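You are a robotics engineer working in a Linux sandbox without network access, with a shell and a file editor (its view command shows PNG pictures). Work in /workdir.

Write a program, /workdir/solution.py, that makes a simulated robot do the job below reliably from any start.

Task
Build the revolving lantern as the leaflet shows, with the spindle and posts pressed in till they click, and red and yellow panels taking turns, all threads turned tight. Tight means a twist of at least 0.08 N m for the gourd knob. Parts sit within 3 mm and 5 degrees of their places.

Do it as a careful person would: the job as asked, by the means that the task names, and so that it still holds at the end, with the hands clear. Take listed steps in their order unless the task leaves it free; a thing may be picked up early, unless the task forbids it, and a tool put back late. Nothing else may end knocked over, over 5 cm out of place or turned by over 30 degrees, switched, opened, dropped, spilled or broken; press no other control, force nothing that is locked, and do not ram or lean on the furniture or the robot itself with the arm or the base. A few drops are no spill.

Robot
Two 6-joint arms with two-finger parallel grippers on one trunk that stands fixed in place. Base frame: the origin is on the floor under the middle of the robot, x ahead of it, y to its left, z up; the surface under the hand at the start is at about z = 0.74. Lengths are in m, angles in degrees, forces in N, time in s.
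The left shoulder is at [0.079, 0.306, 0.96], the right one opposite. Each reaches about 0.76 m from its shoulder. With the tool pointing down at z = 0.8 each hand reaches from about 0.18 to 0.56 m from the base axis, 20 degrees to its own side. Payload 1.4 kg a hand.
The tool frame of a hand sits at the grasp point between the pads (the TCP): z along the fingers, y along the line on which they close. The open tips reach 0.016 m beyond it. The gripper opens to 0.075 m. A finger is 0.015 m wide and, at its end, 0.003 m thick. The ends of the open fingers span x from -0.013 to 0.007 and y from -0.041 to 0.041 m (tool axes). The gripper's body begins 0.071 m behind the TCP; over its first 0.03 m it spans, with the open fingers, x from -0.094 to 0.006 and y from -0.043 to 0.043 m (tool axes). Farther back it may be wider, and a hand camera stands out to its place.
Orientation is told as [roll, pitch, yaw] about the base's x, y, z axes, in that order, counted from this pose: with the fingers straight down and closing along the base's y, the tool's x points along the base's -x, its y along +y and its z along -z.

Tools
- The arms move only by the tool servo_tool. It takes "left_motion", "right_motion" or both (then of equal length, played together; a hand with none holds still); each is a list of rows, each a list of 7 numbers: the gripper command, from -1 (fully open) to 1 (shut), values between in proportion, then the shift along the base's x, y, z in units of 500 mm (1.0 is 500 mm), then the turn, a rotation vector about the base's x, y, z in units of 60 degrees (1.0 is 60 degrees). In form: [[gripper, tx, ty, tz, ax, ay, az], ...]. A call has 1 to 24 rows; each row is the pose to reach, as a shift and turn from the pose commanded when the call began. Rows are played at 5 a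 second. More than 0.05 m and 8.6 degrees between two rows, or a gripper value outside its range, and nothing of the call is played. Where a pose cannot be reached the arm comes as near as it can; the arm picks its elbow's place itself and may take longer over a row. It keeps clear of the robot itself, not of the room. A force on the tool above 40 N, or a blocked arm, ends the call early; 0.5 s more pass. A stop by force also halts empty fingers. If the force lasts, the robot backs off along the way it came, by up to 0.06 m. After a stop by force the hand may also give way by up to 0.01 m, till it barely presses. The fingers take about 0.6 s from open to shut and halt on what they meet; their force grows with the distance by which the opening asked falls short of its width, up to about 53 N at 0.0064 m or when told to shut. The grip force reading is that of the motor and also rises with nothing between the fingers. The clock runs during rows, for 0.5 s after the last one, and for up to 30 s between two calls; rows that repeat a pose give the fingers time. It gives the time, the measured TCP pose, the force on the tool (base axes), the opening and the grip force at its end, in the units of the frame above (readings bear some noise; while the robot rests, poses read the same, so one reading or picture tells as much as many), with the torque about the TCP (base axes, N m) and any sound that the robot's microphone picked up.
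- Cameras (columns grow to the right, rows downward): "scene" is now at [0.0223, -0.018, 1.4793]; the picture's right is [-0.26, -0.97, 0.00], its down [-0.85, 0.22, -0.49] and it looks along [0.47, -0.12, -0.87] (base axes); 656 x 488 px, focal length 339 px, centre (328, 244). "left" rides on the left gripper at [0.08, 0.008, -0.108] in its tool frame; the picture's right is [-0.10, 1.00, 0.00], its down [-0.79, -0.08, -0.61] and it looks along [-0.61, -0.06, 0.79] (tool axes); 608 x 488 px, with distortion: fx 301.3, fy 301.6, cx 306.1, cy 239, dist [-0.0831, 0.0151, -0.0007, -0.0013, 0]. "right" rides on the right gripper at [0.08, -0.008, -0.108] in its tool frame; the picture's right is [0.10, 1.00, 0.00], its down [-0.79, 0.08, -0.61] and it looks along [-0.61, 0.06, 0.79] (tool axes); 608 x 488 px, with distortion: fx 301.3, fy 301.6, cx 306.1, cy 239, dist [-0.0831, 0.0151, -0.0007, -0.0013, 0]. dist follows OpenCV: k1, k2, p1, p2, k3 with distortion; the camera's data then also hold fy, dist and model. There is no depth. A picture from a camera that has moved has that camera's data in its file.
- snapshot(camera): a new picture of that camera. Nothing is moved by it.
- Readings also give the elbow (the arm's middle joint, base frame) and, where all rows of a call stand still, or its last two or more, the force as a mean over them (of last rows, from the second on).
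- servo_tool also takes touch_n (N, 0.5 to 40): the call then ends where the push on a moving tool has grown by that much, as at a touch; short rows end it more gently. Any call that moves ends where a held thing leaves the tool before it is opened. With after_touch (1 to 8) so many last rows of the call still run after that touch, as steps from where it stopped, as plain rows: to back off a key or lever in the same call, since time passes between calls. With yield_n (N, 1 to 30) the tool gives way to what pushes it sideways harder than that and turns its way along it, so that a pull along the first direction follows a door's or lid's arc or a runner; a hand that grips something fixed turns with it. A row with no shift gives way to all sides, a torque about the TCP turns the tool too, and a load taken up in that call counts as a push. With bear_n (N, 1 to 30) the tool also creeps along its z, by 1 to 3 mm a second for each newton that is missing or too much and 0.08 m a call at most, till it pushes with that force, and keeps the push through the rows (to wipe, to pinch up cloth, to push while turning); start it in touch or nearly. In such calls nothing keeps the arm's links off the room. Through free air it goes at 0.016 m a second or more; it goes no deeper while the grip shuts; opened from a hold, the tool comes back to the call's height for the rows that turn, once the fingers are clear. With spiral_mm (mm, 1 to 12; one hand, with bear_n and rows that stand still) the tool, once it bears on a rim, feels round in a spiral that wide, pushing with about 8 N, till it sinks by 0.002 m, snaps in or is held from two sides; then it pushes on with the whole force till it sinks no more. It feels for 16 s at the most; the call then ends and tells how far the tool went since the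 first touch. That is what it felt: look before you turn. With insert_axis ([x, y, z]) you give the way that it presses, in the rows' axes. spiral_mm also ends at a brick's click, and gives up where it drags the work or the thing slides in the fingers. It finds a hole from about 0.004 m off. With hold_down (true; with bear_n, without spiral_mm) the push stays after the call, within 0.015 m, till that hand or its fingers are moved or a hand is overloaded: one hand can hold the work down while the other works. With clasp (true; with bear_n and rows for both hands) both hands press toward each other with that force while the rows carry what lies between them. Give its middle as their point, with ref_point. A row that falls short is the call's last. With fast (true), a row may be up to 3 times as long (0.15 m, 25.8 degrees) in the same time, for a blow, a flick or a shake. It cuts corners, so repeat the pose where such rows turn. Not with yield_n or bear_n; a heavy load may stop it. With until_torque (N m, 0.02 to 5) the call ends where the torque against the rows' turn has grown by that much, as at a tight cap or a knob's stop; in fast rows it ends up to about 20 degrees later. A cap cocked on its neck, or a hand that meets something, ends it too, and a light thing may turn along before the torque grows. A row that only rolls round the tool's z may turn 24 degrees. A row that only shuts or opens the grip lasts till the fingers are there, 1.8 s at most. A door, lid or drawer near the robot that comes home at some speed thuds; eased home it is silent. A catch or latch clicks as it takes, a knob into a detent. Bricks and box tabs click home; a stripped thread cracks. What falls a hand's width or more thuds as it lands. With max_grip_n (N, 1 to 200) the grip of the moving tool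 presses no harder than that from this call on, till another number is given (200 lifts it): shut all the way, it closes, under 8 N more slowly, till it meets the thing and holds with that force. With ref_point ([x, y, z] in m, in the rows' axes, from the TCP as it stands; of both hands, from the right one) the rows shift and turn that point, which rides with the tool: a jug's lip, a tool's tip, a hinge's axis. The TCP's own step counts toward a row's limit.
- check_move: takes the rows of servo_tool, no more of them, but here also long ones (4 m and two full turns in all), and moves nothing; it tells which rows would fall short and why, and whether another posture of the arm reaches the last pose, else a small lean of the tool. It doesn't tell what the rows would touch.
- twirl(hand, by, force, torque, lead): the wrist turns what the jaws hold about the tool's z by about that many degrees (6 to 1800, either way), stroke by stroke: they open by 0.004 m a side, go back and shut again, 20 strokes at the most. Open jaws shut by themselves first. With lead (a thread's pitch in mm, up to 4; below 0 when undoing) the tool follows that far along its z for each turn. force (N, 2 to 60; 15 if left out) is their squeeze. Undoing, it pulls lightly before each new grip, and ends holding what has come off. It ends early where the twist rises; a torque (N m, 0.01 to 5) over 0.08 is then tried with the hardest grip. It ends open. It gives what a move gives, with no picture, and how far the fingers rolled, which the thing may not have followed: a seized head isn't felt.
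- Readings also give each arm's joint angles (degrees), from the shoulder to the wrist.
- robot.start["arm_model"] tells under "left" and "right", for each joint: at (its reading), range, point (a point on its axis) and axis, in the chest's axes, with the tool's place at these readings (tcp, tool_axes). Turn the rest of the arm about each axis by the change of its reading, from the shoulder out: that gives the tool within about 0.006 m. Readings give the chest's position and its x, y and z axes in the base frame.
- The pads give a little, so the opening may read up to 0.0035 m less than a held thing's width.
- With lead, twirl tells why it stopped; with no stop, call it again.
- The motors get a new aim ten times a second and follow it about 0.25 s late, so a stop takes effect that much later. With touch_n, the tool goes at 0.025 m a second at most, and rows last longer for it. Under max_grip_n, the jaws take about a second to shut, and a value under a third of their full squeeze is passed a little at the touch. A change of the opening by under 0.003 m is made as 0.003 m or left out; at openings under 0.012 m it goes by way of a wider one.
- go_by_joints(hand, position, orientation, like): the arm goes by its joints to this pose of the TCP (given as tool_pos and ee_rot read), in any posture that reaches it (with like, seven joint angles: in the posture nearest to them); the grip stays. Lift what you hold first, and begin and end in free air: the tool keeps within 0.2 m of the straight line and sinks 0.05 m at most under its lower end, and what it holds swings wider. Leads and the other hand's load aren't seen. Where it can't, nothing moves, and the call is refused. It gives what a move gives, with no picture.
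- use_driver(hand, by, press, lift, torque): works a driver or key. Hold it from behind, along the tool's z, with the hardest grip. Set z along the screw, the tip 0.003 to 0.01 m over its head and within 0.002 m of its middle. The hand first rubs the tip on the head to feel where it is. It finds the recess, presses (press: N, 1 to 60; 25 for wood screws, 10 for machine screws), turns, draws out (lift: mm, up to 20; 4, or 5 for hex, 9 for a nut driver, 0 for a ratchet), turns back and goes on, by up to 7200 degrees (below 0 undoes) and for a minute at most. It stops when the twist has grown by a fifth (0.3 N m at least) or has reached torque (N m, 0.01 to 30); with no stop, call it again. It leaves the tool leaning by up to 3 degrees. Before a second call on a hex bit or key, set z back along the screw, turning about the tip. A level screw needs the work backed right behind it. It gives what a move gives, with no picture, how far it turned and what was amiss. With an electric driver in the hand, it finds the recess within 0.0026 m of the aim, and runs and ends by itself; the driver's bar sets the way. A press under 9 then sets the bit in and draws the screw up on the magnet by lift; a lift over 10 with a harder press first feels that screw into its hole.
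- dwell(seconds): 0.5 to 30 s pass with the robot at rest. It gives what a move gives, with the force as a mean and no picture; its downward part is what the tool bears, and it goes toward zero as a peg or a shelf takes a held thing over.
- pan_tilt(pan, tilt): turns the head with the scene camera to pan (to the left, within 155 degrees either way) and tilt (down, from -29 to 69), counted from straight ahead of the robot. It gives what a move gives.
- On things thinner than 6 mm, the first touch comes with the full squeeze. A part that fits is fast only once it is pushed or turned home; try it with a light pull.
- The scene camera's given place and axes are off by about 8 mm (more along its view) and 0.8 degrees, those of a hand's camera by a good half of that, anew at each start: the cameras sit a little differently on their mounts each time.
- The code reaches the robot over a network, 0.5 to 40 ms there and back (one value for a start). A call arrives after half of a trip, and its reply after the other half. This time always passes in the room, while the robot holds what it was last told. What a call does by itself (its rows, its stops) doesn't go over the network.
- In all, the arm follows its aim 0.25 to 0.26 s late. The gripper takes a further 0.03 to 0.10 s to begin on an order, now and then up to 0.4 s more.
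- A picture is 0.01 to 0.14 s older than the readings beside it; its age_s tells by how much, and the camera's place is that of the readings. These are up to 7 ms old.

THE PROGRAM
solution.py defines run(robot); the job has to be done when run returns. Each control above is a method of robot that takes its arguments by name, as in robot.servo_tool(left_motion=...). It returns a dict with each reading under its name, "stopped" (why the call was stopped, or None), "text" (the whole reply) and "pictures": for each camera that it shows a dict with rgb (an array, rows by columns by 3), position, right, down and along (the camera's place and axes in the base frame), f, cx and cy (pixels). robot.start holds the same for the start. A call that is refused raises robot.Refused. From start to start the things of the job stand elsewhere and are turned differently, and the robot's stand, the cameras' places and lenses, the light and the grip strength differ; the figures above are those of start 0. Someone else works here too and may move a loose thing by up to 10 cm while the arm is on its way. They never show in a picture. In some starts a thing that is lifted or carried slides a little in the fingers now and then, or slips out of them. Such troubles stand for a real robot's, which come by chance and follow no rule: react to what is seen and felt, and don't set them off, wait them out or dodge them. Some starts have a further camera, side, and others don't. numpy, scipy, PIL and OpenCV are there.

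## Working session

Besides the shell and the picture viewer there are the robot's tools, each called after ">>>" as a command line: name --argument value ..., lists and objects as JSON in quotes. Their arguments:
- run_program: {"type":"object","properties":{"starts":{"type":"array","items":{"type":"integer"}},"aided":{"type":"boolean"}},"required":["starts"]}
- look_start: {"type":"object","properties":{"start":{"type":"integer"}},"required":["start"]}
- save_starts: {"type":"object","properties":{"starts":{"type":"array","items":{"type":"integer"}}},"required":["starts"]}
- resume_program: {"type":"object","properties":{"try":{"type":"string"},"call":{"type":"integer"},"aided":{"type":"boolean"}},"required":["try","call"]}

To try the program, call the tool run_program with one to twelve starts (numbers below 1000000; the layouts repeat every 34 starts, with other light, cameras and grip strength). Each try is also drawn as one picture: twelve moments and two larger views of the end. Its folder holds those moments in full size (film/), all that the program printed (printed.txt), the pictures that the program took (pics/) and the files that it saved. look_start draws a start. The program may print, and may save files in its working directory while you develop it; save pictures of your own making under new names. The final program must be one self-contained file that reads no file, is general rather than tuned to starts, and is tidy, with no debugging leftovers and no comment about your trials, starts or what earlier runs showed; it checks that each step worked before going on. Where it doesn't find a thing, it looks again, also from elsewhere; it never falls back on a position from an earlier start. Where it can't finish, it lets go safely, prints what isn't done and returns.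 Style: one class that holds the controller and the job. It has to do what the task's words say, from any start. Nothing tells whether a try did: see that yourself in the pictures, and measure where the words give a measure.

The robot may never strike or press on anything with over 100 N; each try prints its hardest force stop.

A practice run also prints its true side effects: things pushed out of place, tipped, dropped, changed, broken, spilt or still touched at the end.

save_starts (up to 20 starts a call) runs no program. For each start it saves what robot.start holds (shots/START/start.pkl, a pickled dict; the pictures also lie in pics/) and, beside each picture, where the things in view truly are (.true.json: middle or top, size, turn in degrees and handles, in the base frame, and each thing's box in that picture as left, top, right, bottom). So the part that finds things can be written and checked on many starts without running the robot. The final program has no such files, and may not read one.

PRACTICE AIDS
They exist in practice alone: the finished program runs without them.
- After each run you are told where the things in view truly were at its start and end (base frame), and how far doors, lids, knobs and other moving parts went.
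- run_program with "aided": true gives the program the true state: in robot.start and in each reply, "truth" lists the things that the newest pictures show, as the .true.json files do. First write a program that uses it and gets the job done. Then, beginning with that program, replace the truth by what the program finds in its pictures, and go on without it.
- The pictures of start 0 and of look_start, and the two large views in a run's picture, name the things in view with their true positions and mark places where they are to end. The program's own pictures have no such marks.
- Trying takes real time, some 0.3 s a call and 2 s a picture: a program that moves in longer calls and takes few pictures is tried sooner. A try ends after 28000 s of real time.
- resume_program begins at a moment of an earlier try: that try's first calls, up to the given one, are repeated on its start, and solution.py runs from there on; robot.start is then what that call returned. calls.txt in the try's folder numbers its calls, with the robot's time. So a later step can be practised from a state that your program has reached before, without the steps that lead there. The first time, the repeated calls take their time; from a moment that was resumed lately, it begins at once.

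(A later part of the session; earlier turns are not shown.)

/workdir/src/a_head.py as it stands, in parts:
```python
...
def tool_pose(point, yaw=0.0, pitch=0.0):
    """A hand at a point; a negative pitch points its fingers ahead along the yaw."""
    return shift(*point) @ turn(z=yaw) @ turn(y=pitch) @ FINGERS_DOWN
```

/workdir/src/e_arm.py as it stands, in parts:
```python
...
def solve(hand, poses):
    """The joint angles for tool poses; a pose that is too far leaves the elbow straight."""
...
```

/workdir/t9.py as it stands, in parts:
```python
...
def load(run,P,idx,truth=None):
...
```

```bash
cd /workdir && sed -n 461,886p src/f_job.py
```

```text
                self.sort_panels(view)

    def seek(self, thing):
        """Makes sure that a thing's place is known: from the head, else from the hands."""
        thing = lineage(thing)[-1]
        if is_known(thing):
            return
        for seat in thing.haunts:
            thing.parent, thing.pose, thing.doubt = seat.parent, seat.pose, IN_SEAT
            middle = carry(placed(thing), thing.skin.mean(0))
            if self.inspect(middle[None], thing) is not None and thing.seen > 0.4:
                return
            lose(thing, [])
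        for arm in self.arms.values():
            self.park(arm)
        if self.find(self.scene_view(), thing):
            return
        last_seen = [thing.pose[:2, 3]] if thing.pose[2, 3] > 0 else []
        for x, y in last_seen + LOOKOUTS:
            view = self.inspect(np.column_stack(grid((x - 0.04, x + 0.04), (y - 0.07, y, y + 0.07), 0.755)))
            if view is not None and self.find(view, thing, shift(x, y, TABLE)):
                return
        raise RuntimeError(f"the {thing.name} is nowhere to be seen")

    # ------------------------------------------------------------ planning

    def reach_costs(self, arm, poses, holds, ways, height, hulls):
        """What it costs the arm to come down from a height, for each pose of a thing and each hold."""
        tools = (poses[:, None] @ holds).reshape(-1, 4, 4)
        able = np.flatnonzero(joint_margin(solve(arm.name, tools)) > -3)
        costs = np.full(len(tools), np.inf)
        if len(able):
            joints = np.array([joints_for(arm, raised(tools[able], rise)) for rise in (0, height / 3, height)])
            strains = strain(joints).max(0)
            able, joints = able[np.isfinite(strains)], joints[:, np.isfinite(strains)]
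            costs[able] = strains[np.isfinite(strains)]
        if len(able):
            room = np.min([clearance(arm, row, hulls, ways.opening) for row in joints], 0)
            eyes = (tools[able] @ arm.eye.pose)[:, :3, 3]
            costs[able] += crowding(room) + screened(hulls, eyes, poses[able // len(holds), :3, 3] + 0.02 * UP)
        return costs.reshape(len(poses), -1)

    def plans(self, thing, starts, goals, hover, ways, goal_costs=0.0):
        """For each start, the best hand, grasp and goal for taking a thing to one of the goals."""
        hulls, best = self.hulls(thing), [Record(cost=np.inf)] * len(starts)
        hover = max(hover, ways.approach)
        for arm in self.empty_hands(0):
            picks = ways.costs + self.reach_costs(arm, starts, ways.poses, ways, ways.approach, hulls)
            usable = np.flatnonzero(np.isfinite(picks).any(0))
            if not len(usable):
                continue
            places = self.reach_costs(arm, goals, ways.poses[usable], ways, hover, hulls).T + goal_costs
            for start, totals in enumerate(picks[:, usable] + places.min(1)):
                k = totals.argmin()
                if totals[k] < best[start].cost:
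                    best[start] = Record(cost=totals[k], arm=arm, ways=ways, grasp=ways.poses[usable[k]],
                                         goal=places[k].argmin())
        return best

    def plan(self, thing, goals, hover, ways, goal_costs=0.0):
        return self.plans(thing, placed(thing)[None], goals, hover, ways, goal_costs)[0]

    def free_spots(self, thing, rests):
        """Resting poses for a small thing at a few roomy spots in the easy reach of the nearer hand."""
        side = 1 if placed(thing)[1, 3] > 0.05 else -1
        x, y = grid(np.arange(0.24, 0.42, 0.02), np.arange(0.12, 0.46, 0.02) if side > 0
                    else np.arange(-0.66, -0.2, 0.02))
        room = gaps_to(self.hulls(thing), np.c_[x, y, 0 * x + 0.78], 0, 0.12)
        merits = (np.minimum(room, np.hypot(x - LANTERN_SITE[0], y - LANTERN_SITE[1]) - 0.13)
                  - 0.3 * abs(np.hypot(x - 0.06, y - 0.3 * side) - 0.3))
        spots = []
        for _ in range(3):
            k = merits.argmax()
            spots.append(shift(x[k], y[k], TABLE) @ rests)
            merits[np.hypot(x - x[k], y - y[k]) < 0.05] = -np.inf
        return np.concatenate(spots)

    def prepare(self, thing, goals, hover, goal_costs=0.0):
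        """Plans a thing's way to one of the goals; one that lies badly is first fetched nearer."""
        ways = (GRASPS if lean(placed(thing)) < 45 else RIGHTING).get(thing.kind)
        if ways is None:
            raise RuntimeError(f"the fingers can't take the {thing.name} as it lies")
        plan = self.plan(thing, goals, hover, ways, goal_costs)
        if plan.cost > 9 and thing.parent is None and thing.kind in FETCHING:
            x, y, _ = carry(thing.pose, thing.skin.mean(0))
            spots = self.free_spots(thing, upright(ALL_ROUND[::2]) @ shift(-x, -y, -TABLE) @ thing.pose)
            onward = np.array([each.cost for each in self.plans(thing, spots, goals, hover, ways, goal_costs)])
            detour = min((self.plan(thing, spots, 0.03, others, onward) for others in FETCHING[thing.kind]),
                         key=lambda each: each.cost)
            if np.isfinite(detour.cost) and onward[detour.goal] < plan.cost - 2:
                self.relocate(thing, detour, spots[detour.goal])
                plan = self.plan(thing, goals, hover, ways, goal_costs)
        if not np.isfinite(plan.cost):
            raise RuntimeError(f"no hand can bring the {thing.name} to its place")
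        return plan

    # ------------------------------------------------------------ taking and placing

    def take(self, thing, plan):
        """Takes hold of a thing and lifts it clear of what it stood in."""
        arm, ways = plan.arm, plan.ways
        self.travel(arm, raised(placed(thing) @ plan.grasp, ways.approach), ways.opening)
        self.confirm(arm, thing)
        goal = placed(thing) @ plan.grasp
        self.settle(arm, raised(goal, ways.approach - 0.006), tolerance=0.0015, tries=2)
        self.move(arm, raised(goal, 0.003), pace=0.5)
        self.confirm(arm, thing)
        self.settle(arm, placed(thing) @ plan.grasp, tolerance=0.001, tries=3)
        self.set_jaws(arm, 0.0)
        if not 0.3 * ways.width < arm.width < ways.width + 0.004:
            self.withdraw(arm, ways.opening, ways.approach)
            raise RuntimeError(f"the fingers have missed the {thing.name}")
        lift = FITTINGS[thing.kind].clear + 0.012 if thing.parent is self.base else ways.lift
        plan.seats = [frame(thing.pose, thing.parent)]
        arm.grip.pose, arm.load, arm.plan = np.eye(4), thing, plan
        arm.grip.doubt = ROUND_IN_GRIP if thing.kind == "knob" else IN_GRIP
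        hang(thing, arm.grip)
        offset = to_twist(thing.pose @ plan.grasp) * (1, 0, 1, 0, 1, 0)
        thing.pose = from_twist(offset) @ inverse(plan.grasp)
        self.move(arm, raised(arm.tool.pose, lift), pace=0.4, rest=1)

    def withdraw(self, arm, opening, rise):
        self.set_jaws(arm, opening)
        self.move(arm, raised(arm.tool.pose, rise), pace=0.7)

    def let_go(self, arm, seat, rise=0.0):
        """Leaves the load in a seat, and looks whether it stays there."""
        thing, ways = arm.load, arm.plan.ways
        thing.parent, thing.pose, thing.known, arm.load = seat.parent, seat.pose, True, None
        thing.doubt = on_table(seat.pose) if seat.parent is None else IN_SEAT
        self.withdraw(arm, ways.opening, max(ways.approach, rise))
        self.confirm(arm, thing, watched=seat.parent is not None)

    def set_down(self, arm, pose, rest=None):
        """Carries the load to a pose on the table, from which it may drop into a resting pose."""
        spot = frame(pose)
        self.travel(arm, holding_at(arm, spot, arm.plan.ways.lift))
        self.look(arm)
        self.move(arm, holding_at(arm, spot, -0.004), pace=0.3, rest=1, touching=True)
        self.let_go(arm, frame(shift(*offset_from(spot, arm.load)[:2]) @ (pose if rest is None else rest)))

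    def relocate(self, thing, plan, pose, rest=None):
        self.park(self.other(plan.arm))
        self.take(thing, plan)
        self.set_down(plan.arm, pose, rest)

    def put_back(self, arm):
        """Returns the load to where it was taken from."""
        seat = arm.plan.seats[0]
        if seat.parent is None:
            self.set_down(arm, seat.pose)
        else:
            way = FITTINGS[arm.load.kind] if seat.parent is self.base else RACK_FITTING
            self.enter(arm, seat, way)
            self.lower(arm, seat)
            self.let_go(arm, seat)

    def fetch(self, thing, parent, poses, hover):
        """Takes a part, unless it is in hand; returns the arm and the seat that it reaches best."""
        goals = placed(parent) @ poses
        for arm in self.arms.values():
            if arm.load is thing:
                hold = inverse(arm.grip.pose @ thing.pose)[None]
                costs = self.reach_costs(arm, goals, hold, arm.plan.ways, hover, self.hulls(thing))
                if np.isfinite(costs.min()):
                    return arm, frame(poses[costs.argmin()], parent)
            if arm.load is not None:
                self.put_back(arm)
        plan = self.prepare(thing, goals, hover)
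        self.take(thing, plan)
        return plan.arm, frame(poses[plan.goal], parent)

    def enter(self, arm, seat, way, poses=()):
        """Brings the load over its seat, with the other hand watching, and finds the way in."""
        thing = arm.load
        arm.plan.seats[1:] = [seat]
        self.watch(arm, [arm.tool.pose, *poses, holding_at(arm, seat, way.clear), holding_at(arm, seat)],
                   raised(placed(seat), way.entry)[:3, 3])
        self.travel(arm, holding_at(arm, seat, way.clear + 0.018))
        self.confirm(arm, lineage(seat)[-1], watched=True)
        if way.clear > way.entry + 0.002:
            self.settle(arm, holding_at(arm, seat, way.clear + 0.008), tolerance=0.0015, tries=2)
        for aside in ((0, 0), (0, 0), (1.2, 0), (-0.6, 1), (-0.6, -1)):
            aim = frame(shift(*np.multiply(aside, MM)) @ seat.pose, seat.parent)
            self.move(arm, holding_at(arm, aim, way.entry + 0.008), pace=0.5)
            self.look(arm, seat.parent, watched=True)
            self.settle(arm, holding_at(arm, aim, way.entry + 0.004), (arm.grip.pose @ thing.pose)[:3, 3])
            self.move(arm, holding_at(arm, aim, max(way.entry - 0.009, -0.003)), pace=0.08, touching=True)
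            if self.height(arm, seat) < max(way.entry - 0.0045, 0.0018):
                return
        raise RuntimeError(f"the {thing.name} does not go in")

    def height(self, arm, seat):
        return offset_from(seat, arm.load)[2]

    def lower(self, arm, seat):
        """Lowers the load, which has entered, till it rests in its seat."""
        self.move(arm, holding_at(arm, seat, -0.004), pace=0.35, rest=1, touching=True)
        if abs(self.height(arm, seat)) > 0.0022:
            self.look(arm, watched=True)
            self.move(arm, holding_at(arm, seat, -0.008), pace=0.2, rest=1, touching=True)
            if self.height(arm, seat) > 0.003:
                raise RuntimeError(f"the {arm.load.name} does not go home")
            self.move(arm, holding_at(arm, seat, -0.001), touching=True)

    def press(self, arm, seat):
        """Pushes the load, which has entered, harder and harder till it clicks in."""
        self.clicked = False
        self.move(arm, holding_at(arm, seat, -0.004), pace=0.35, rest=1, touching=True)
        aim = reading_for(arm, holding_at(arm, seat))
        for force in range(12, 50, 4):
            aim[2, 3] = arm.read[2, 3]
            command = stepped(pushing(arm.name, aim, -force * UP), arm.sag)
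            if self.clicked or not self.servo(arm, in_steps(np.array([arm.command, command]), 0.3)):
                break
        if self.clicked:
            self.pressed_in.add(arm.load.name)
        self.move(arm, holding_at(arm, seat, self.height(arm, seat).clip(0)), pace=0.6, touching=True)
        if not self.clicked:
            raise RuntimeError(f"the {arm.load.name} does not click in")

    # ------------------------------------------------------------ the leaflet's steps

    def place_base(self):
        """Sets the base down where the hands reach all of its sides well."""
        base = self.base
        for arm in self.arms.values():
            if arm.load is base:
                self.put_back(arm)
        self.seek(base)
        x, y, yaw = grid(np.arange(0.3, 0.46, 0.01), np.arange(-0.2, 0.11, 0.01),
                         heading(base.pose) + np.arange(-30, 31, 6))
        sites = np.r_[[base.pose], shift(x, y, TABLE) @ turn(z=yaw)]
        x, y = sites[:, :2, 3].T
        costs = (((np.hypot(x - 0.06, y + 0.3) - 0.35).clip(0) / 0.02) ** 2 + ((0.3 - x).clip(0) / 0.015) ** 2
                 + ((np.hypot(x - 0.06, y - 0.3) - 0.44).clip(0) / 0.03) ** 2
                 + (wrap(heading(sites) - np.arctan2(y + 0.3, x - 0.06) / DEG, 60) / 15) ** 2
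                 + crowding(gaps_to(self.hulls(base), sites[:, :3, 3] + 0.02 * UP, 0.118))
                 + 5 * apart(sites, base.pose))
        if costs[0] > costs.min() + 1.5:
            best = np.argsort(costs)[:6]
            plan = self.prepare(base, sites[best], 0.01, costs[best])
            self.relocate(base, plan, sites[best[plan.goal]])

    def mount(self, name, angle=0):
        """Puts a part on the lantern, at an angle round its axis."""
        thing = self.kit[name]
        way = FITTINGS[thing.kind]
        poses = turn(z=angle) @ way.seats

        def sits():
            return thing.parent is self.base and (
                name in self.pressed_in if way.clicks else apart(poses[0], thing.pose) < 0.003)

        if name == "spindle" and thing.parent is self.kit["post rack"]:
            self.place_base()
        self.seek(self.base)
        self.seek(thing)
        if not sits():
            arm, seat = self.fetch(thing, self.base, poses, way.clear + 0.018)
            self.enter(arm, seat, way)
            (self.press if way.clicks else self.lower)(arm, seat)
            self.let_go(arm, seat, way.clear + 0.01 if name == "ring" else 0)
            if not sits():
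                lose(thing, [seat])
                raise RuntimeError(f"the {name} does not seem to sit right")
        thing.pose = poses[abs(wrap(heading(poses) - heading(thing.pose))).argmin()]

    def deal_panels(self):
        """The panels, the red ones first, each with the side of the lantern that suits it best."""
        names, way = sorted(self.redness, key=self.redness.get, reverse=True), FITTINGS["panel"]
        costs = np.array([[self.plan(self.kit[name], self.base.pose @ turn(z=angle) @ way.seats,
                                     way.clear + 0.018, GRASPS["panel"]).cost for angle in CORNERS + 30]
                          for name in names]).clip(max=100)
        deals = [red + yellow for first in (0, 1) for red in permutations(range(first, 6, 2))
                 for yellow in permutations(range(1 - first, 6, 2))]
        best = min(deals, key=lambda sides: (costs[range(6), sides] ** 2).sum())
        return zip(names, CORNERS[list(best)] + 30)

    def stand_knob(self):
        """Sets the knob up on the table, so that it can be taken from above."""
        knob = self.kit["knob"]
        for arm in self.arms.values():
            if arm.load is knob:
                self.put_back(arm)
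        self.seek(knob)
        if knob.parent is not None:
            return
        view = self.inspect(knob.pose[None, :3, 3])
        if view is not None and not self.find(view, knob, knob.pose):
            raise RuntimeError("the knob is not where it was")
        if lean(knob.pose) > 45:
            tilt, yaw = grid((-11, -5, 0, 5, 11), ALL_ROUND)
            goals = self.free_spots(knob, shift(z=0.002) @ upright(yaw) @ turn(y=tilt))
            plan = self.prepare(knob, goals, 0.03, np.tile(abs(tilt) / 6, 3))
            self.relocate(knob, plan, goals[plan.goal], shift(*goals[plan.goal][:2, 3], TABLE))
            if lean(knob.pose) > 45:
                raise RuntimeError("the knob has fallen over")

    def clear_site(self):
        """Takes the knob away from where the lantern will stand in the way of the hands."""
        knob = self.kit["knob"]
        if is_known(knob) and np.linalg.norm(placed(knob)[:3, 3] - LANTERN_SITE) < 0.25:
            self.stand_knob()

    def start_knob(self):
        """Sets the knob on the crown's stud; it is left in the fingers, ready to be turned."""
        knob, crown, way = self.kit["knob"], self.kit["crown"], FITTINGS["knob"]
        if not any(arm.load is knob for arm in self.arms.values()):
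            self.stand_knob()
        if knob.parent is not crown:
            arm, seat = self.fetch(knob, crown, way.seats, way.clear + 0.018)
            poses = turning_poses(arm, holding_at(arm, seat)[:3, 3])
            seat.pose = seat.pose @ turn(z=heading(poses[0]) - heading(holding_at(arm, seat)))
            self.enter(arm, seat, way, poses[::-25])
            knob.parent, knob.pose, arm.load = crown, seat.pose, None

    def screw_knob(self):
        """Turns the knob on, stroke by stroke with a light grip, till it is tight on the crown."""
        knob, crown = self.kit["knob"], self.kit["crown"]
        self.seek(self.base)
        if knob.parent is not crown:
            self.start_knob()
        arm = min(self.arms.values(), key=lambda arm: apart(arm.tool.pose, placed(knob)))
        drags = []
        for count in range(1, 25):
            poses = turning_poses(arm, carry(placed(knob), (0, 0, 0.023)))
            if apart(poses[0], arm.tool.pose) > 0.01:
                self.travel(arm, raised(poses[0], 0.045), 0.046)
                self.confirm(arm, self.base, watched=True)
                self.move(arm, poses[0], pace=0.4)
                continue
            self.set_jaws(arm, 0.0, max_grip_n=10)
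            free = self.move(arm, *raised(poses[::-8][::-1], -0.002), pace=2.2, touching=True,
                             fast=True, until_torque=0.12)
            if free:
                drags.append(self.reply[arm.name + "_moment"][2])
            tight = not free and self.tighten(arm, np.median(drags + [0.05]))
            self.set_jaws(arm, 0.046)
            reached = np.linalg.norm(poses - arm.tool.pose, axis=(1, 2)).argmin()
            knob.pose = raised(knob.pose, -KNOB_PITCH * reached / 180)
            if tight:
                self.move(arm, raised(arm.tool.pose, 0.03), pace=0.6)
            else:
                self.move(arm, *poses[:reached + 1:12][::-1], pace=3.15, rest=1, fast=True)
            if tight or count % 3 == 1:
                knob.doubt = doubt_of([0.3, 0.3, 2.0], 0.1)
                self.confirm(arm, knob, watched=True)
                knob.pose = shift(z=knob.pose[2, 3])
            if tight:
                if knob.pose[2, 3] > KNOB_HOME + 0.0025:
                    raise RuntimeError("the knob binds above its seat")
                return
        raise RuntimeError("the knob does not come tight")

    def tighten(self, arm, drag):
        """Twists the knob on with a firm grip; returns whether it takes the twist beyond the drag."""
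        self.set_jaws(arm, 0.0, max_grip_n=40)
        start, twists = raised(arm.command, -0.004), [0.0]
        for angle in range(1, 20):
            if not self.servo(arm, [start @ turn(z=angle)]):
                break
            twists.append(self.reply[arm.name + "_moment"][2] - drag)
            if np.mean(twists[-2:]) > KNOB_TWIST:
                arm.command = raised(arm.command, 0.004)
                return True
        return False

    # ------------------------------------------------------------ the whole job

    def back_off(self):
        """Lifts the hands, with what they hold, straight out of whatever they are near."""
        for arm in self.arms.values():
            if arm.load is None and arm.opening == 0:
                self.set_jaws(arm, max(arm.width + 0.018, 0.02))
            for _ in range(5):
                if clearance(arm, arm.joints, self.hulls(arm.tool), arm.width, arm.load) > 0.012:
                    break
                self.move(arm, raised(arm.tool.pose, 0.035), pace=0.5)

    def attempt(self, step, *arguments, tries=6):
        """Does a step, starting it afresh when something goes wrong; returns whether it is done."""
        for count in range(tries):
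            try:
                if count:
                    self.back_off()
                step(*arguments)
                return True
            except (RuntimeError, self.robot.Refused) as trouble:
                print(f"Trouble: {trouble}.")
        return False

    def clear_hands(self):
        """Puts back what is still held and takes the hands away from the work."""
        for arm in self.arms.values():
            if arm.load is not None and not self.attempt(self.put_back, arm, tries=2) and arm.load is not None:
                self.attempt(self.lay_down, arm, tries=2)
        for arm in self.arms.values():
            self.attempt(self.park, arm, tries=3)

    def lay_down(self, arm):
        """Leaves the load on a free spot of the table."""
        self.set_down(arm, self.free_spots(arm.load, upright([heading(placed(arm.load))]))[0])

    def steps(self):
        """The job in the leaflet's order: what each step is to achieve, and how it is done."""
        yield "the parts are found", self.survey
        self.attempt(self.clear_site, tries=2)
        for name in ("spindle", "ring", "rotor"):
            yield f"the {name} is fitted", self.mount, name
        for k, angle in enumerate(sorted(CORNERS, key=lambda angle: (self.base.pose @ turn(z=angle))[1, 0])):
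            yield f"post {k + 1} is pressed in", self.mount, f"post {k + 1}", angle
        for name, angle in self.deal_panels():
            yield f"all {self.kit[name].solids[1].colour} panels are fitted", self.mount, name, angle
        yield "the crown is fitted", self.mount, "crown"
        yield "the knob is screwed tight", self.screw_knob

    def build(self):
        for aim, *step in self.steps():
            if not self.attempt(*step):
                self.attempt(self.back_off, tries=2)
                self.clear_hands()
                print(f"Not done: the job has stopped before {aim}; the later steps are left, too.")
                return
        self.clear_hands()
        print("The lantern is built.")
```

```bash
cd /workdir && cat devrun.py dry.py alldry.sh show.py vdev.py
```

```text
"""Development wrapper: logs calls and looks, keeps checkpoints."""
exec(open('/workdir/vdev.py').read())
import traceback
LOG=open('log.txt','w');VIEWS=[]
def log(*a):
    print(*a,file=LOG);LOG.flush()
class Proxy:
    def __init__(s,robot): s._r=robot;s.start=robot.start;s.Refused=robot.Refused;s.n=0;s.truth=robot.start.get('truth');s.pics=[]
    def __getattr__(s,name):
        def call(**k):
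            s.n+=1
            try: r=getattr(s._r,name)(**k)
            except s.Refused as e:
                log('#%d'%s.n,name,'REFUSED',e);raise
            if name=='snapshot': s.truth=r.get('truth');s.pics=s.pics[-1:]+[r['pictures'][k['camera']]];return r
            if name=='check_move': return r
            hs=[h for h in SIDE if h+'_motion' in k or k.get('hand')==h];o=''
            for h in hs:
                rows=k.get(h+'_motion')
                if rows: o+=' %s %drows g%.0f d%s r%s'%(h[0],len(rows),(1-rows[-1][0])*37.5,(np.array(rows[-1][1:4])*500).round(1),(np.array(rows[-1][4:])*60).round(1))
                o+=' -> %s F%s M%s w%.1f'%((np.array(r[h+'_tool_pos'])*1000).round(1),r[h+'_ft_force'],r[h+'_moment'],r[h+'_gripper_width']*1000)
            ex={a:b for a,b in r.items() if not a.startswith(('left_','right_','chest','head')) and a not in('t','text','truth','pictures') and 'allow' not in a and b is not None}
            log('  #%d t%.1f %s%s'%(s.n,r.get('t',0),'' if name=='servo_tool' else name,o),{a:b for a,b in k.items() if 'motion' not in a} or '',ex or '')
            return r
        return call
class Dev(LanternBuilder):
    def dump(s,tag,view=None):
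        st={k:v for k,v in vars(s).items() if k not in('robot','reply')}
        views=view if isinstance(view,list) else [view] if view else []
        pickle.dump(dict(state=st,pics=s.robot.pics[-len(views):] if views else [],truth=s.robot.truth,eyes=[v.eye for v in views],n=s.robot.n),open('%s_%03d.pkl'%(tag,s.robot.n),'wb'))
    def look(s,arm,*a,**k):
        t0=time.process_time();T=arm.tool.pose.copy();G=arm.grip.pose.copy();B={n:placed(t) for n,t in s.kit.items()}
        for t in s.kit.values(): t.total=0
        pre=pickle.dumps({k:v for k,v in vars(s).items() if k not in('robot','reply')});v=super().look(arm,*a,**k)
        pickle.dump(dict(state=pre,hand=arm.name,loose=[t.name for t in a],k=k),open('pre_%03d.pkl'%s.robot.n,'wb'))
        log('LOOK #%d %s %.2fs tool%s'%(s.robot.n,arm.name,time.process_time()-t0,tw(inverse(T)@arm.tool.pose)),'grip%s'%tw(inverse(G)@arm.grip.pose) if arm.load else '',
            'all %.2f'%(sum(t.count for t in s.kit.values() if t.total)/max(1,sum(t.total for t in s.kit.values()))),
            ' '.join('%s:%.2f/%d%s'%(n.replace(' ',''),t.seen,t.total,'(%.1f)'%(1000*np.linalg.norm(placed(t)[:3,3]-B[n][:3,3]))) for n,t in s.kit.items() if t.total>10 and(t.parent is None or t is arm.load or any(t is x for x in a))))
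        s.dump('post',s.views[-(2 if k.get('watched') else 1):])
        return v
    def hand_view(s,arm):
        v=super().hand_view(arm);VIEWS[:]=VIEWS[-1:]+[v];return v
    @property
    def views(s): return VIEWS
    def report(s,thing,seat,tag=''): log('rel'+tag,thing.name,tw(inverse(placed(seat))@placed(thing)),'seen %.2f'%thing.seen)
    def height(s,arm,seat): s.report(arm.load,seat);return super().height(arm,seat)
    def let_go(s,arm,seat,*a):
        t=arm.load;super().let_go(arm,seat,*a);s.report(t,seat,'eased')
    def find_load(s,arm,views):
        G=arm.grip.pose;r=super().find_load(arm,views)
        if r is not G: log('SLID',arm.load.name,tw(inverse(G)@r))
        return r
    def attempt(s,step,*a,**k):
        def wrapped(*a):
            try: step(*a)
            except (RuntimeError,s.robot.Refused) as e:
                log('TROUBLE',e,[f.name for f in traceback.extract_tb(e.__traceback__)][1:]);s.mark('trouble');raise
        r=super().attempt(wrapped,*a,**k)
        if step.__name__ not in('park','back_off'): s.mark(str(a[0]) if a and isinstance(a[0],str) else step.__name__)
        return r
    def plans(s,thing,starts,*a,**k):
        t0=time.process_time();r=super().plans(thing,starts,*a,**k);p=min(r,key=lambda p:p.cost)
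        log('PLAN',thing.name,len(starts),'%.1fs cost %.1f'%(time.process_time()-t0,p.cost),*((p.arm.name,tw(placed(thing)@p.grasp@FINGERS_DOWN),tw(a[0][p.goal]@p.grasp@FINGERS_DOWN)) if p.cost<1e9 else ()));return r
    def find(s,view,thing,near=None):
        t0=time.process_time();r=super().find(view,thing,near);log('FIND',thing.name,r,'%.1fs seen %.2f/%d'%(time.process_time()-t0,thing.seen,thing.total),tw(thing.pose));return r
    def mark(s,tag):
        log('=== MARK',tag,'call',s.robot.n,'t',s.reply['t']);s.dump('mark_'+tag.replace(' ','_'))
    @classmethod
    def make(cls,robot,resume=None):
        p=Proxy(robot)
        if resume is None: return cls(p)
        s=cls.__new__(cls);d=pickle.load(open(glob.glob('/workdir/runs/'+resume)[0],'rb'));s.pressed_in=set();vars(s).update(d['state']);s.robot=p;p.n=d['n']
        for t in s.kit.values():
            t.hulls=KINDS[t.kind][1];t.haunts=getattr(t,'haunts',[])
            if t.kind!='panel': t.solids=KINDS[t.kind][0]()
        if 't' in robot.start: s.note(robot.start)
        return s
def guarded(f):
    def run(robot):
        try: f(robot)
        except Exception:
            log(traceback.format_exc());print(traceback.format_exc()[-200:])
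    return run
"""Offline dry run with ideal arms and eyes."""
from vdev import *
import vdev,traceback
LAY=pickle.load(open('/workdir/layouts.pkl','rb'))
class Refused(Exception): pass
class Fake:
    Refused=Refused
    def __init__(s,st): s.start=st;s.t=0;s.n=0;s.pose={h:read_pose(st,h) for h in SIDE};s.cmd=dict(s.pose);s.w={h:.075 for h in SIDE};s.turned=0;s.b=None;s.minroom=1
    def reply(s,**k):
        r=dict(stopped=None,t=s.t,**k)
        for h in SIDE:
            r[h+'_tool_pos']=s.pose[h][:3,3];r[h+'_ee_rot']=Rotation.from_matrix((s.pose[h]@FINGERS_DOWN)[:3,:3]).as_euler('xyz',degrees=True)
            r[h+'_gripper_width']=s.w[h];r[h+'_moment']=[0,0,.4 if s.turned>2100 else .05]
        return r
    def servo_tool(s,**k):
        h='left' if 'left_motion' in k else 'right';rows=np.array(k[h+'_motion']);s.n+=1;s.t+=.2*len(rows)+.6;b=s.b;arm=b.arms[h];ex={}
        P=[s.cmd[h]]+[stepped(s.cmd[h],np.array([r[1:4]*.5,r[4:]*60])) for r in rows];f=3 if k.get('fast') else 1
        for p,q in zip(P,P[1:]):
            d=np.linalg.norm(step_between(p,q),axis=1)
            assert d[0]<=.05*f and d[1]<=8.6*f,d
        q=solve(h,np.array(P[1:]));err=apart(links(h,q)[-1],np.array(P[1:])).max()
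        if err>.003 or joint_margin(q).min()<0: b.log('  unreachable',h,'%.3f %.1f'%(err,joint_margin(q).min()),[f.name for f in traceback.extract_stack()][-6:-1])
        was=s.pose[h];s.cmd[h]=s.pose[h]=P[-1];o=(1-rows[-1,0])*.0375;stop=None
        if o<1e-6: o=(arm.plan.ways.width if arm.load else b.taking)-.001
        if abs(o-s.w[h])>.003 and len(rows)==1: s.t+=.5
        s.w[h]=o
        if arm.load is not None:
            L=P[-1]@arm.grip.pose@arm.load.pose
            low=carry(L,arm.load.skin)[:,2].min()-TABLE
            if low<0: s.pose[h]=raised(P[-1],-low)
            for seat in arm.plan.seats:
                H=holding_at(arm,seat);d=(P[-1]-H)[:3,3]
                if seat.parent is not None and d[2]<0 and apart(P[0],H)<.15 and (np.hypot(*d[:2])<.005 or apart(was,H)<.001):
                    s.pose[h]=H
                    if d[2]<-.008: ex['heard']='snap'
        if 'until_torque' in k:
            s.turned+=abs(sum(step_between(p,q)[1][2] for p,q in zip(P,P[1:])))
            if s.turned>2100: stop='torque'
        r=s.reply(**ex);r['stopped']=stop;return r
class Dry(LanternBuilder):
    taking=.028;verbose=False
    def log(s,*a): s.lines.append(' '.join(map(str,a)))
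    def hand_view(s,arm): return None
    def scene_view(s): return 'scene'
    def sort_panels(s,view):
        for k,c in enumerate('rryyry'): s.kit['panel %d'%(k+1)].solids[1].colour='red' if c=='r' else 'yellow';s.redness['panel %d'%(k+1)]=(c=='r')*100-k
    def look(s,arm,*a,**k):
        s.robot.t+=.5
        for t in s.kit.values(): t.seen=.8
        if s.kit['knob'].parent is s.kit['crown'] and s.robot.turned>2100: s.kit['knob'].pose=shift(z=KNOB_HOME)
        return 'view'
    def confirm(s,arm,thing,watched=False): s.look(arm)
    def find(s,view,thing,near=None):
        if not thing.known: thing.pose=s.lay[thing.name][0].copy();thing.known=True;thing.doubt=on_table(thing.pose)
        return True
    def survey(s):
        for arm in s.arms.values(): s.park(arm)
        for n in s.lay: s.find(None,s.kit[n])
        s.sort_panels(None)
        for arm in s.arms.values():
            if s.inspect(s.base.pose[None,:3,3],arm=arm) is None: s.log('no view',arm.name)
    def take(s,thing,plan):
        s.taking=plan.ways.width;s.log('take',thing.name,plan.arm.name,'%.1f'%plan.cost,'t%.0f'%s.robot.t);s.costs.append((thing.name,plan.arm.name[0],plan.cost));super().take(thing,plan)
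    def watch(s,arm,poses,target):
        super().watch(arm,poses,target);o=s.other(arm)
        if apart(o.tool.pose,parked(o.name))<.05: s.log('  no watcher for',arm.load.name)
    def attempt(s,step,*a,**k):
        def w(*a):
            try: step(*a)
            except RuntimeError as e: s.log('  TROUBLE',a,e,[f.name for f in traceback.extract_tb(e.__traceback__)][2:]);raise
        return super().attempt(w,*a,**{**k,'tries':min(k.get('tries',2),2)})
def make(S,lay=None):
    st=pickle.load(open('/workdir/shots/%d/start.pkl'%S,'rb'));r=Fake(st);b=Dry(r);r.b=b;b.lay=lay or LAY[S%34];b.lines=[];b.costs=[];return b
if __name__=='__main__':
    import io,contextlib
    for S in eval(sys.argv[1]):
        b=make(S);t0=time.time();o=io.StringIO()
        with contextlib.redirect_stdout(o): b.build()
        print(S,o.getvalue().split('\n')[-2][:70],'sim %.0f cpu %.0f calls %d'%(b.robot.t,time.time()-t0,b.robot.n),'base',tw(b.base.pose)[[0,1,5]].round(),
              ' '.join('%s%s:%s%.0f'%(n[:2],n[-1] if ' ' in n else '',h,c) for n,h,c in b.costs if c>4 or n in('base','knob','ring')),flush=True)
        for l in dict.fromkeys(b.lines):
            if l.startswith(('  ','no')) or len(sys.argv)>2: print('   ',l[:190])
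export OMP_NUM_THREADS=1
python3 dry.py "range(0,17)" > d0.txt 2>&1 & python3 dry.py "range(17,34)" > d1.txt 2>&1; wait; cat d0.txt d1.txt | sed 's/The lantern is built/OK/; s/the job has stopped before//' | cut -c1-170
from vdev import *
def rundir(r): return glob.glob('/workdir/runs/%s*'%r)[0]
def loadv(run,n,tag='post'):
    d=pickle.load(open('%s/%s_%03d.pkl'%(rundir(run),tag,n),'rb'));b=LanternBuilder.__new__(LanternBuilder);vars(b).update(d['state'])
    return b,[make_view(p,e,[a.tool for a in b.arms.values()]+b.things()) for p,e in zip(d['pics'],d['eyes'])],d
def replay(run,n):
    d=pickle.load(open('%s/post_%03d.pkl'%(rundir(run),n),'rb'));p=pickle.load(open('%s/pre_%03d.pkl'%(rundir(run),n),'rb'))
    b=LanternBuilder.__new__(LanternBuilder);vars(b).update(pickle.loads(p['state']));pics=list(d['pics'])
    b.robot=Record(snapshot=lambda camera:{'pictures':{camera:pics.pop(0)}});a=b.arms[p['hand']]
    return b,a,lambda:b.look(a,*[b.kit[n] for n in p['loose']],**p['k'])
if __name__=='__main__':
    ims=[];opt=dict(s=1,box=None,cols=3,raw=0,tag='post',only=None,at=None,m=25);opt.update(eval('dict(%s)'%(sys.argv[3] if len(sys.argv)>3 else '')))
    for n in eval(sys.argv[2]):
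        b,vs,d=loadv(sys.argv[1],n,opt['tag'])
        for k,v in enumerate(vs):
            if opt['only'] not in(None,k): continue
            box=opt['box'] if not opt['at'] else around(v,b.kit[opt['at']],opt['m'])
            im=draw(v,[] if opt['raw'] else v.bodies,opt['s'],box,v.eye.parent is not None);cv2.putText(im,str(n),(5,20),0,.6,(255,255,0),2);ims.append(im)
    sheet(ims,opt['cols'])
import glob,pickle,json,time,os,sys
for _f in sorted(glob.glob('/workdir/src/[a-z]_*.py')):
    exec(compile(open(_f).read(),_f,'exec'))
from PIL import Image,ImageDraw
np.set_printoptions(precision=3,suppress=True,linewidth=170)
def tw(T): t=to_twist(T);return np.r_[t[:3]/MM,t[3:]/DEG].round(2)
def draw(view,bodies,s=2,box=None,rot=True):
    im=cv2.resize(view.rgb.astype('u1'),None,fx=s,fy=s,interpolation=cv2.INTER_CUBIC)
    e=trace(view,bodies,2.5) if bodies else None
    if e is not None and len(e.pixels):
        g,w=match(view,e,2);o=np.linalg.norm(g-e.pixels,axis=1)
        for p,oo,ww in zip(e.pixels,o,w):
            c=(0,255,0) if ww>.3 and abs(oo)<.7 else (255,255,0) if ww>.3 else (255,0,255)
            q=np.round((p+.5)*s-.5).astype(int)
            if 0<=q[0]<im.shape[1]-1 and 0<=q[1]<im.shape[0]-1: im[q[1]:q[1]+(s>2)+1,q[0]:q[0]+(s>2)+1]=c
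    if box is not None:
        box=np.maximum(np.array(box),0).astype(int);im=im[box[1]*s:box[3]*s,box[0]*s:box[2]*s]
    return (im[::-1,::-1] if rot else im).copy()
def around(view,body,m=12):
    p=pixels_of(view,carry(placed(body),np.concatenate([s.corners for s in body.solids])))
    return np.r_[p.min(0)-m,p.max(0)+m]
def sheet(ims,cols=2,out='/workdir/v/m.png'):
    h=max(i.shape[0] for i in ims);w=max(i.shape[1] for i in ims)
    M=np.zeros((h*((len(ims)+cols-1)//cols),w*cols,3),'u1')
    for k,i in enumerate(ims): M[k//cols*h:k//cols*h+i.shape[0],k%cols*w:k%cols*w+i.shape[1]]=i
    Image.fromarray(M).save(out)
def shape_fit2(P,keys,items,iters=3,reach=2.5,prior=3.0,spacing=3):
    """items: (sights, free, priors); sights: (view, body, make)"""
    P=dict(P);P0=dict(P)
    for it in range(iters):
        cache={}
        def get(make):
            if make not in cache:
                S=make(P);ed=lambda S:np.concatenate([s.corners[s.edges] for s in S if s.traced]);A=ed(S)
                cache[make]=S,A,np.stack([(ed(make({**P,k:P[k]+.05}))-A)/.05 for k in keys],-1)
            return cache[make]
        H=np.eye(len(keys))/prior**2;g=np.array([(P0[k]-P[k])/prior**2 for k in keys]);res=[]
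        for sights,free,pri in items:
            for view,body,make in sights:
                if make: body.solids=get(make)[0]
            for _ in range(2):
                found=[];mk=[]
                for view,body,make in sights:
                    e=trace(view,[body],spacing)
                    if len(e.pixels)<5: continue
                    found.append((view,e,*match(view,e,reach)));mk.append(make)
                adjust(found,free,pri,reach/2.5)
            st=block_diag(*[inverse(f.doubt) for f in free])
            dr=np.concatenate([to_twist(inverse(p)@f.pose) for p,f in zip(pri,free)])
            Hpp=st.copy();Hps=np.zeros((len(st),len(keys)));gp=-st@dr
            for (view,e,goal,w),make in zip(found,mk):
                px,Jp=edge_rows(view,e,free);Js=np.zeros((len(px),len(keys)))
                if make:
                    S,A,dA=get(make)
                    d=A[:,1]-A[:,0];L=(d*d).sum(1)+1e-14
                    t=(((e.points[:,None]-A[:,0])*d).sum(2)/L).clip(0,1)
                    j=np.linalg.norm(e.points[:,None]-A[:,0]-t[...,None]*d,axis=2).argmin(1);t=t[np.arange(len(j)),j][:,None,None]
                    dP=dA[j,0]*(1-t)+dA[j,1]*t
                    loose=frame(np.eye(4),e.bodies[0]);e2=Record(**{**vars(e),'bodies':[loose]})
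                    Js=np.einsum('ni,nik->nk',edge_rows(view,e2,[loose])[1][:,:3],dP)
                miss=((goal-px)*e.normals).sum(1);w=w/(1+(miss/(reach/2.5))**2)**2/1.2**2
                Hpp+=Jp.T@(Jp*w[:,None]);Hps+=Jp.T@(Js*w[:,None]);gp+=Jp.T@(w*miss)
                H+=Js.T@(Js*w[:,None]);g+=Js.T@(w*miss);res.append(miss[w>.1])
            H-=Hps.T@np.linalg.solve(Hpp,Hps);g-=Hps.T@np.linalg.solve(Hpp,gp)
        for k,x in zip(keys,np.linalg.solve(H,g)): P[k]+=x
    sd=np.sqrt(np.diag(np.linalg.inv(H)));res=np.concatenate(res)
    print('rms %.3f n %d'%(res.std(),len(res)),' '.join('%s=%.2f(%.2f)'%(k,P[k],s) for k,s in zip(keys,sd)))
    for sights,_,_ in items:
        for v,b,make in sights:
            if make: b.solids=make(P)
    return P
```

```bash
cd /workdir && cp -r src src_v3 && cat > t30.py <<'E'
from vdev import *
for h in (0,.01,.022,.035,.05):
    row=[]
    for r in np.arange(.2,.46,.02):
        p=tool_pose((0.06+r,-.3,TABLE+.1597+.0397+.023+h),np.array([-180,-90,0.]))
        row.append('%3.0f'%solve('right',p)[1,3])
    print(h,' '.join(row))
print(np.arange(.2,.46,.02))
p=tool_pose((0.06+.33,-.3,.9625),np.arange(-180,181,30.));print(solve('right',p).round())
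E
python3 t30.py; grep -h "knob" runs/023*132*/log.txt | grep -v "^  #" | grep -v LOOK | cut -c1-170 | head -50
```

```text
0  73  72  72  71  71  72  73  74  75  77  79  82  86
0.01  76  75  74  74  74  74  75  76  77  79  82  85  89
0.022  78  77  77  76  76  77  78  79  80  82  85  88  93
0.035  81  80  80  79  79  80  81  82  83  85  88  92  98
0.05  85  84  83  83  83  83  84  85  87  89  92  96 105
[0.2  0.22 0.24 0.26 0.28 0.3  0.32 0.34 0.36 0.38 0.4  0.42 0.44]
[[   0.    3.  105.   72.   90.  180.]
 [  -4.    5.  104.   72.   90.  146.]
 [  -7.    8.   99.   72.   90.  113.]
 [  -8.   13.   94.   73.   90.   82.]
 [  -6.   18.   88.   74.   90.   54.]
 [  -3.   21.   83.   76.   90.   27.]
 [   0.   23.   81.   76.   90.   -0.]
 [   3.   21.   83.   76.   90.  -27.]
 [   6.   18.   88.   74.   90.  -54.]
 [   8.   13.   94.   73.   90.  -82.]
 [   7.    8.   99.   72.   90. -113.]
 [   4.    5.  104.   72.   90. -146.]
 [   0.    3.  105.   72.   90. -180.]]
FIND knob True 1.5s seen 1.00/18 [ 396.92 -380.22  754.    -58.24   75.66   58.24]
FIND knob True 0.9s seen 1.00/63 [ 395.51 -384.96  754.    -54.88   77.34   54.88]
PLAN knob 1 0.0s cost 8.0 right [ 402.02 -366.37  760.47  -34.17  -24.25 -105.17] [ 242.51 -539.33  762.58   -5.63   42.75   14.29]
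SLID knob [-5.03  0.09  8.57 -0.06  6.69 -0.01]
FIND knob True 0.9s seen 0.92/57 [ 264.53 -542.27  754.      5.09   89.9    -5.09]
TROUBLE the knob is not where it was ['screw_knob', 'start_knob', 'stand_knob', 'relocate', 'set_down', 'let_go', 'let_go', 'confirm']
FIND knob True 0.8s seen 0.98/58 [ 263.69 -542.41  754.      3.44   89.95   -3.44]
PLAN knob 1 0.0s cost 6.9 right [ 280.11 -543.66  762.82    1.37   35.98   -4.23] [ 238.57 -534.67  759.85  -28.06  -36.57  -71.24]
TROUBLE the knob has slipped out of the fingers ['screw_knob', 'start_knob', 'stand_knob', 'relocate', 'set_down', 'travel', 'try_travel', 'servo', 'check_load']
FIND knob True 1.0s seen 0.91/18 [ 369.21 -481.04  754.    -57.14   76.22   57.14]
FIND knob True 1.0s seen 1.00/80 [ 363.02 -484.06  754.    -50.44   79.37   50.44]
PLAN knob 1 0.1s cost 3.6 right [ 370.46 -468.19  762.58  -24.29   38.22   61.67] [ 333.93 -393.93  759.53  -18.43  -44.51  -42.4 ]
released knob [-1.41 -0.71 -0.01 -0.   -0.   -0.08] seen 0.62
PLAN knob 1 0.0s cost inf
PLAN knob 36 0.1s cost inf
PLAN knob 1 0.0s cost inf
TROUBLE no hand can bring the knob to its place ['screw_knob', 'start_knob', 'fetch', 'prepare']
FIND knob True 1.1s seen 0.94/64 [ 338.61 -401.54  740.     -0.     -0.     -0.69]
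PLAN knob 1 0.0s cost inf
PLAN knob 36 0.1s cost inf
PLAN knob 1 0.0s cost inf
TROUBLE no hand can bring the knob to its place ['screw_knob', 'start_knob', 'fetch', 'prepare']
FIND knob True 1.1s seen 0.98/61 [ 338.31 -401.73  740.     -0.     -0.     -0.01]
PLAN knob 1 0.0s cost inf
PLAN knob 36 0.1s cost inf
PLAN knob 1 0.0s cost inf
TROUBLE no hand can bring the knob to its place ['screw_knob', 'start_knob', 'fetch', 'prepare']
FIND knob True 1.1s seen 0.95/54 [ 338.47 -402.02  740.      0.     -0.      0.07]
PLAN knob 1 0.0s cost inf
PLAN knob 36 0.1s cost inf
PLAN knob 1 0.0s cost inf
TROUBLE no hand can bring the knob to its place ['screw_knob', 'start_knob', 'fetch', 'prepare']
=== MARK screw_knob call 606 t 670.5
```

View /workdir/start0/pics/000_scene.png

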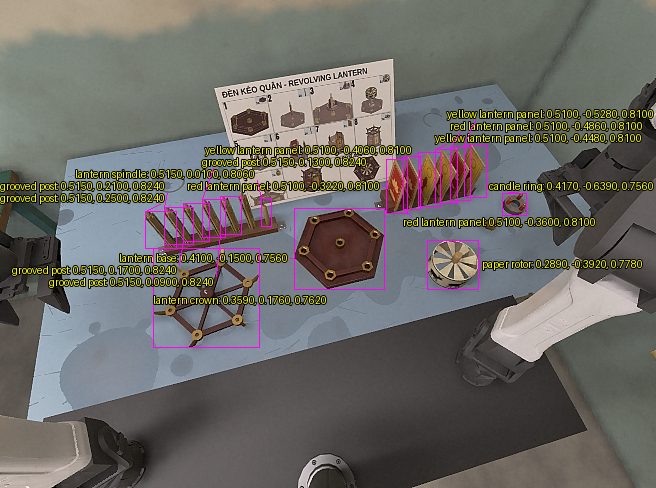

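```bash
cd /workdir && cat t26.py; cat > t31.py <<'E'
from vdev import *
LAY=pickle.load(open('/workdir/layouts.pkl','rb'))
import matplotlib
E
python3 - <<'E'
from vdev import *
LAY=pickle.load(open('/workdir/layouts.pkl','rb'))
for L in range(34):
    l=LAY[L]
    print(L,*['%s %s'%(n[:7],(l[n][0][:2,3]*1000).round().astype(int)) for n in('panel rack','ring','knob','rotor','base','crown','leaflet')])
E
```

```text
from vdev import *
zs=[]
for S in list(range(34))+list(range(1001,1021)):
    t=json.load(open('shots/%d/pics/000_scene.true.json'%S))['things'];zs.append(t[0]['foot_top_z'][0])
    st=pickle.load(open('shots/%d/start.pkl'%S,'rb'))
    b=LanternBuilder(Record(start=st,snapshot=lambda camera:{'pictures':{camera:st['pictures'][camera]}}))
    v=b.scene_view();s='%4d '%S
    import vdev
    loc=vdev.locate;last=[]
    def spy(*a): r=loc(*a);last[:]=r;return r
    vdev.locate=spy
    for n in ("base", "post rack", "panel rack", "crown", "rotor", "leaflet", "ring", "knob"):
        r=b.find(v,b.kit[n]);s+='%s%s %.2f/%.2f/%d '%(n[:2]+n[-1],'' if r else '!',last[0][0],b.kit[n].seen,b.kit[n].total)
    vdev.locate=loc
    print(s,flush=True)
print(set(zs))
0 panel r [ 510 -425] ring [ 417 -639] knob [ 365 -545] rotor [ 289 -392] base [ 410 -150] crown [359 176] leaflet [ 582 -159]
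1 panel r [ 460 -325] ring [ 401 -517] knob [ 214 -146] rotor [ 321 -380] base [360 -50] crown [291 271] leaflet [ 569 -125]
2 panel r [ 460 -325] ring [ 241 -396] knob [ 372 -216] rotor [ 227 -249] base [360 -50] crown [273 228] leaflet [598  -9]
3 panel r [ 460 -325] ring [ 400 -490] knob [ 305 -411] rotor [ 338 -287] base [305 -63] crown [251 258] leaflet [551 -24]
4 panel r [ 460 -375] ring [ 411 -570] knob [ 350 -304] rotor [ 331 -438] base [ 428 -115] crown [291 229] leaflet [621 -51]
5 panel r [ 460 -325] ring [ 350 -508] knob [ 274 -439] rotor [ 349 -254] base [360 -50] crown [275 251] leaflet [617 -94]
6 panel r [ 460 -375] ring [ 330 -444] knob [ 294 -503] rotor [ 328 -294] base [390 -83] crown [284 184] leaflet [ 578 -207]
7 panel r [ 460 -325] ring [ 406 -528] knob [ 360 -311] rotor [ 247 -250] base [360 -50] crown [260 246] leaflet [545 -18]
8 panel r [ 460 -325] ring [ 259 -486] knob [ 340 -469] rotor [ 322 -267] base [360 -50] crown [263 235] leaflet [ 632 -161]
9 panel r [ 510 -375] ring [ 325 -423] knob [ 622 -295] rotor [ 254 -273] base [427 -94] crown [334 180] leaflet [606  17]
10 panel r [ 510 -275] ring [ 290 -442] knob [ 634 -478] rotor [ 342 -320] base [454  -4] crown [350 276] leaflet [658 -33]
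11 panel r [ 460 -325] ring [ 465 -540] knob [ 374 -370] rotor [ 280 -252] base [360 -50] crown [281 252] leaflet [578 -56]
12 panel r [ 460 -425] ring [ 303 -631] knob [ 373 -322] rotor [ 450 -668] base [ 397 -165] crown [264 135] leaflet [599 -79]
13 panel r [ 460 -325] ring [ 389 -503] knob [ 247 -369] rotor [ 300 -239] base [360 -50] crown [256 227] leaflet [603 -46]
14 panel r [ 510 -325] ring [ 587 -149] knob [ 452 -351] rotor [ 309 -257] base [410 -50] crown [307 210] leaflet [673 -40]
15 panel r [ 460 -375] ring [ 402 -579] knob [ 379 -496] rotor [ 268 -331] base [ 370 -110] crown [293 188] leaflet [ 567 -200]
16 panel r [ 510 -325] ring [ 262 -489] knob [ 581 -473] rotor [ 313 -309] base [412 -39] crown [330 267] leaflet [649 -83]
17 panel r [ 510 -325] ring [595 -90] knob [ 378 -365] rotor [ 324 -237] base [410 -50] crown [334 245] leaflet [682  13]
18 panel r [ 510 -275] ring [ 355 -517] knob [ 343 -405] rotor [ 328 -226] base [366  20] crown [373 317] leaflet [642 -64]
19 panel r [ 460 -425] ring [ 332 -482] knob [ 349 -549] rotor [ 244 -340] base [ 360 -150] crown [320 146] leaflet [ 595 -100]
20 panel r [ 460 -325] ring [ 364 -452] knob [ 359 -222] rotor [ 259 -250] base [380 -36] crown [311 282] leaflet [573  63]
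21 panel r [ 510 -275] ring [ 626 -410] knob [ 353 -180] rotor [ 321 -355] base [353   9] crown [364 327] leaflet [684  19]
22 panel r [ 510 -325] ring [ 387 -434] knob [ 222 -405] rotor [ 360 -248] base [410 -50] crown [361 258] leaflet [ 594 -104]
23 panel r [ 460 -325] ring [ 558 -415] knob [ 371 -404] rotor [ 283 -270] base [360 -50] crown [285 241] leaflet [ 581 -137]
24 panel r [ 510 -325] ring [ 682 -390] knob [ 412 -433] rotor [ 356 -271] base [358 -45] crown [343 270] leaflet [592 -99]
25 panel r [ 510 -275] ring [ 307 -364] knob [ 565 -174] rotor [ 352 -230] base [380  -8] crown [346 318] leaflet [593  59]
26 panel r [ 510 -275] ring [ 603 -469] knob [ 290 -368] rotor [ 284 -269] base [396 -13] crown [337 306] leaflet [606  90]
27 panel r [ 460 -325] ring [ 326 -497] knob [ 589 -311] rotor [ 272 -270] base [360 -50] crown [307 228] leaflet [638 -70]
28 panel r [ 460 -325] ring [ 313 -436] knob [ 257 -411] rotor [ 277 -243] base [377 -33] crown [267 250] leaflet [585 -13]
29 panel r [ 460 -325] ring [ 357 -393] knob [ 357 -477] rotor [ 295 -260] base [410 -60] crown [304 264] leaflet [604 -26]
30 panel r [ 510 -225] ring [ 603 -225] knob [ 418 -346] rotor [ 326 -239] base [405  58] crown [305 329] leaflet [630 103]
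31 panel r [ 510 -275] ring [ 433 -461] knob [ 288 -470] rotor [ 343 -272] base [434  -4] crown [349 310] leaflet [642   6]
32 panel r [ 460 -375] ring [ 437 -560] knob [ 542 -137] rotor [ 306 -436] base [287 -92] crown [276 222] leaflet [639 -49]
33 panel r [ 510 -275] ring [ 380 -399] knob [ 611 -211] rotor [ 329 -242] base [377  11] crown [336 315] leaflet [653 154]
```

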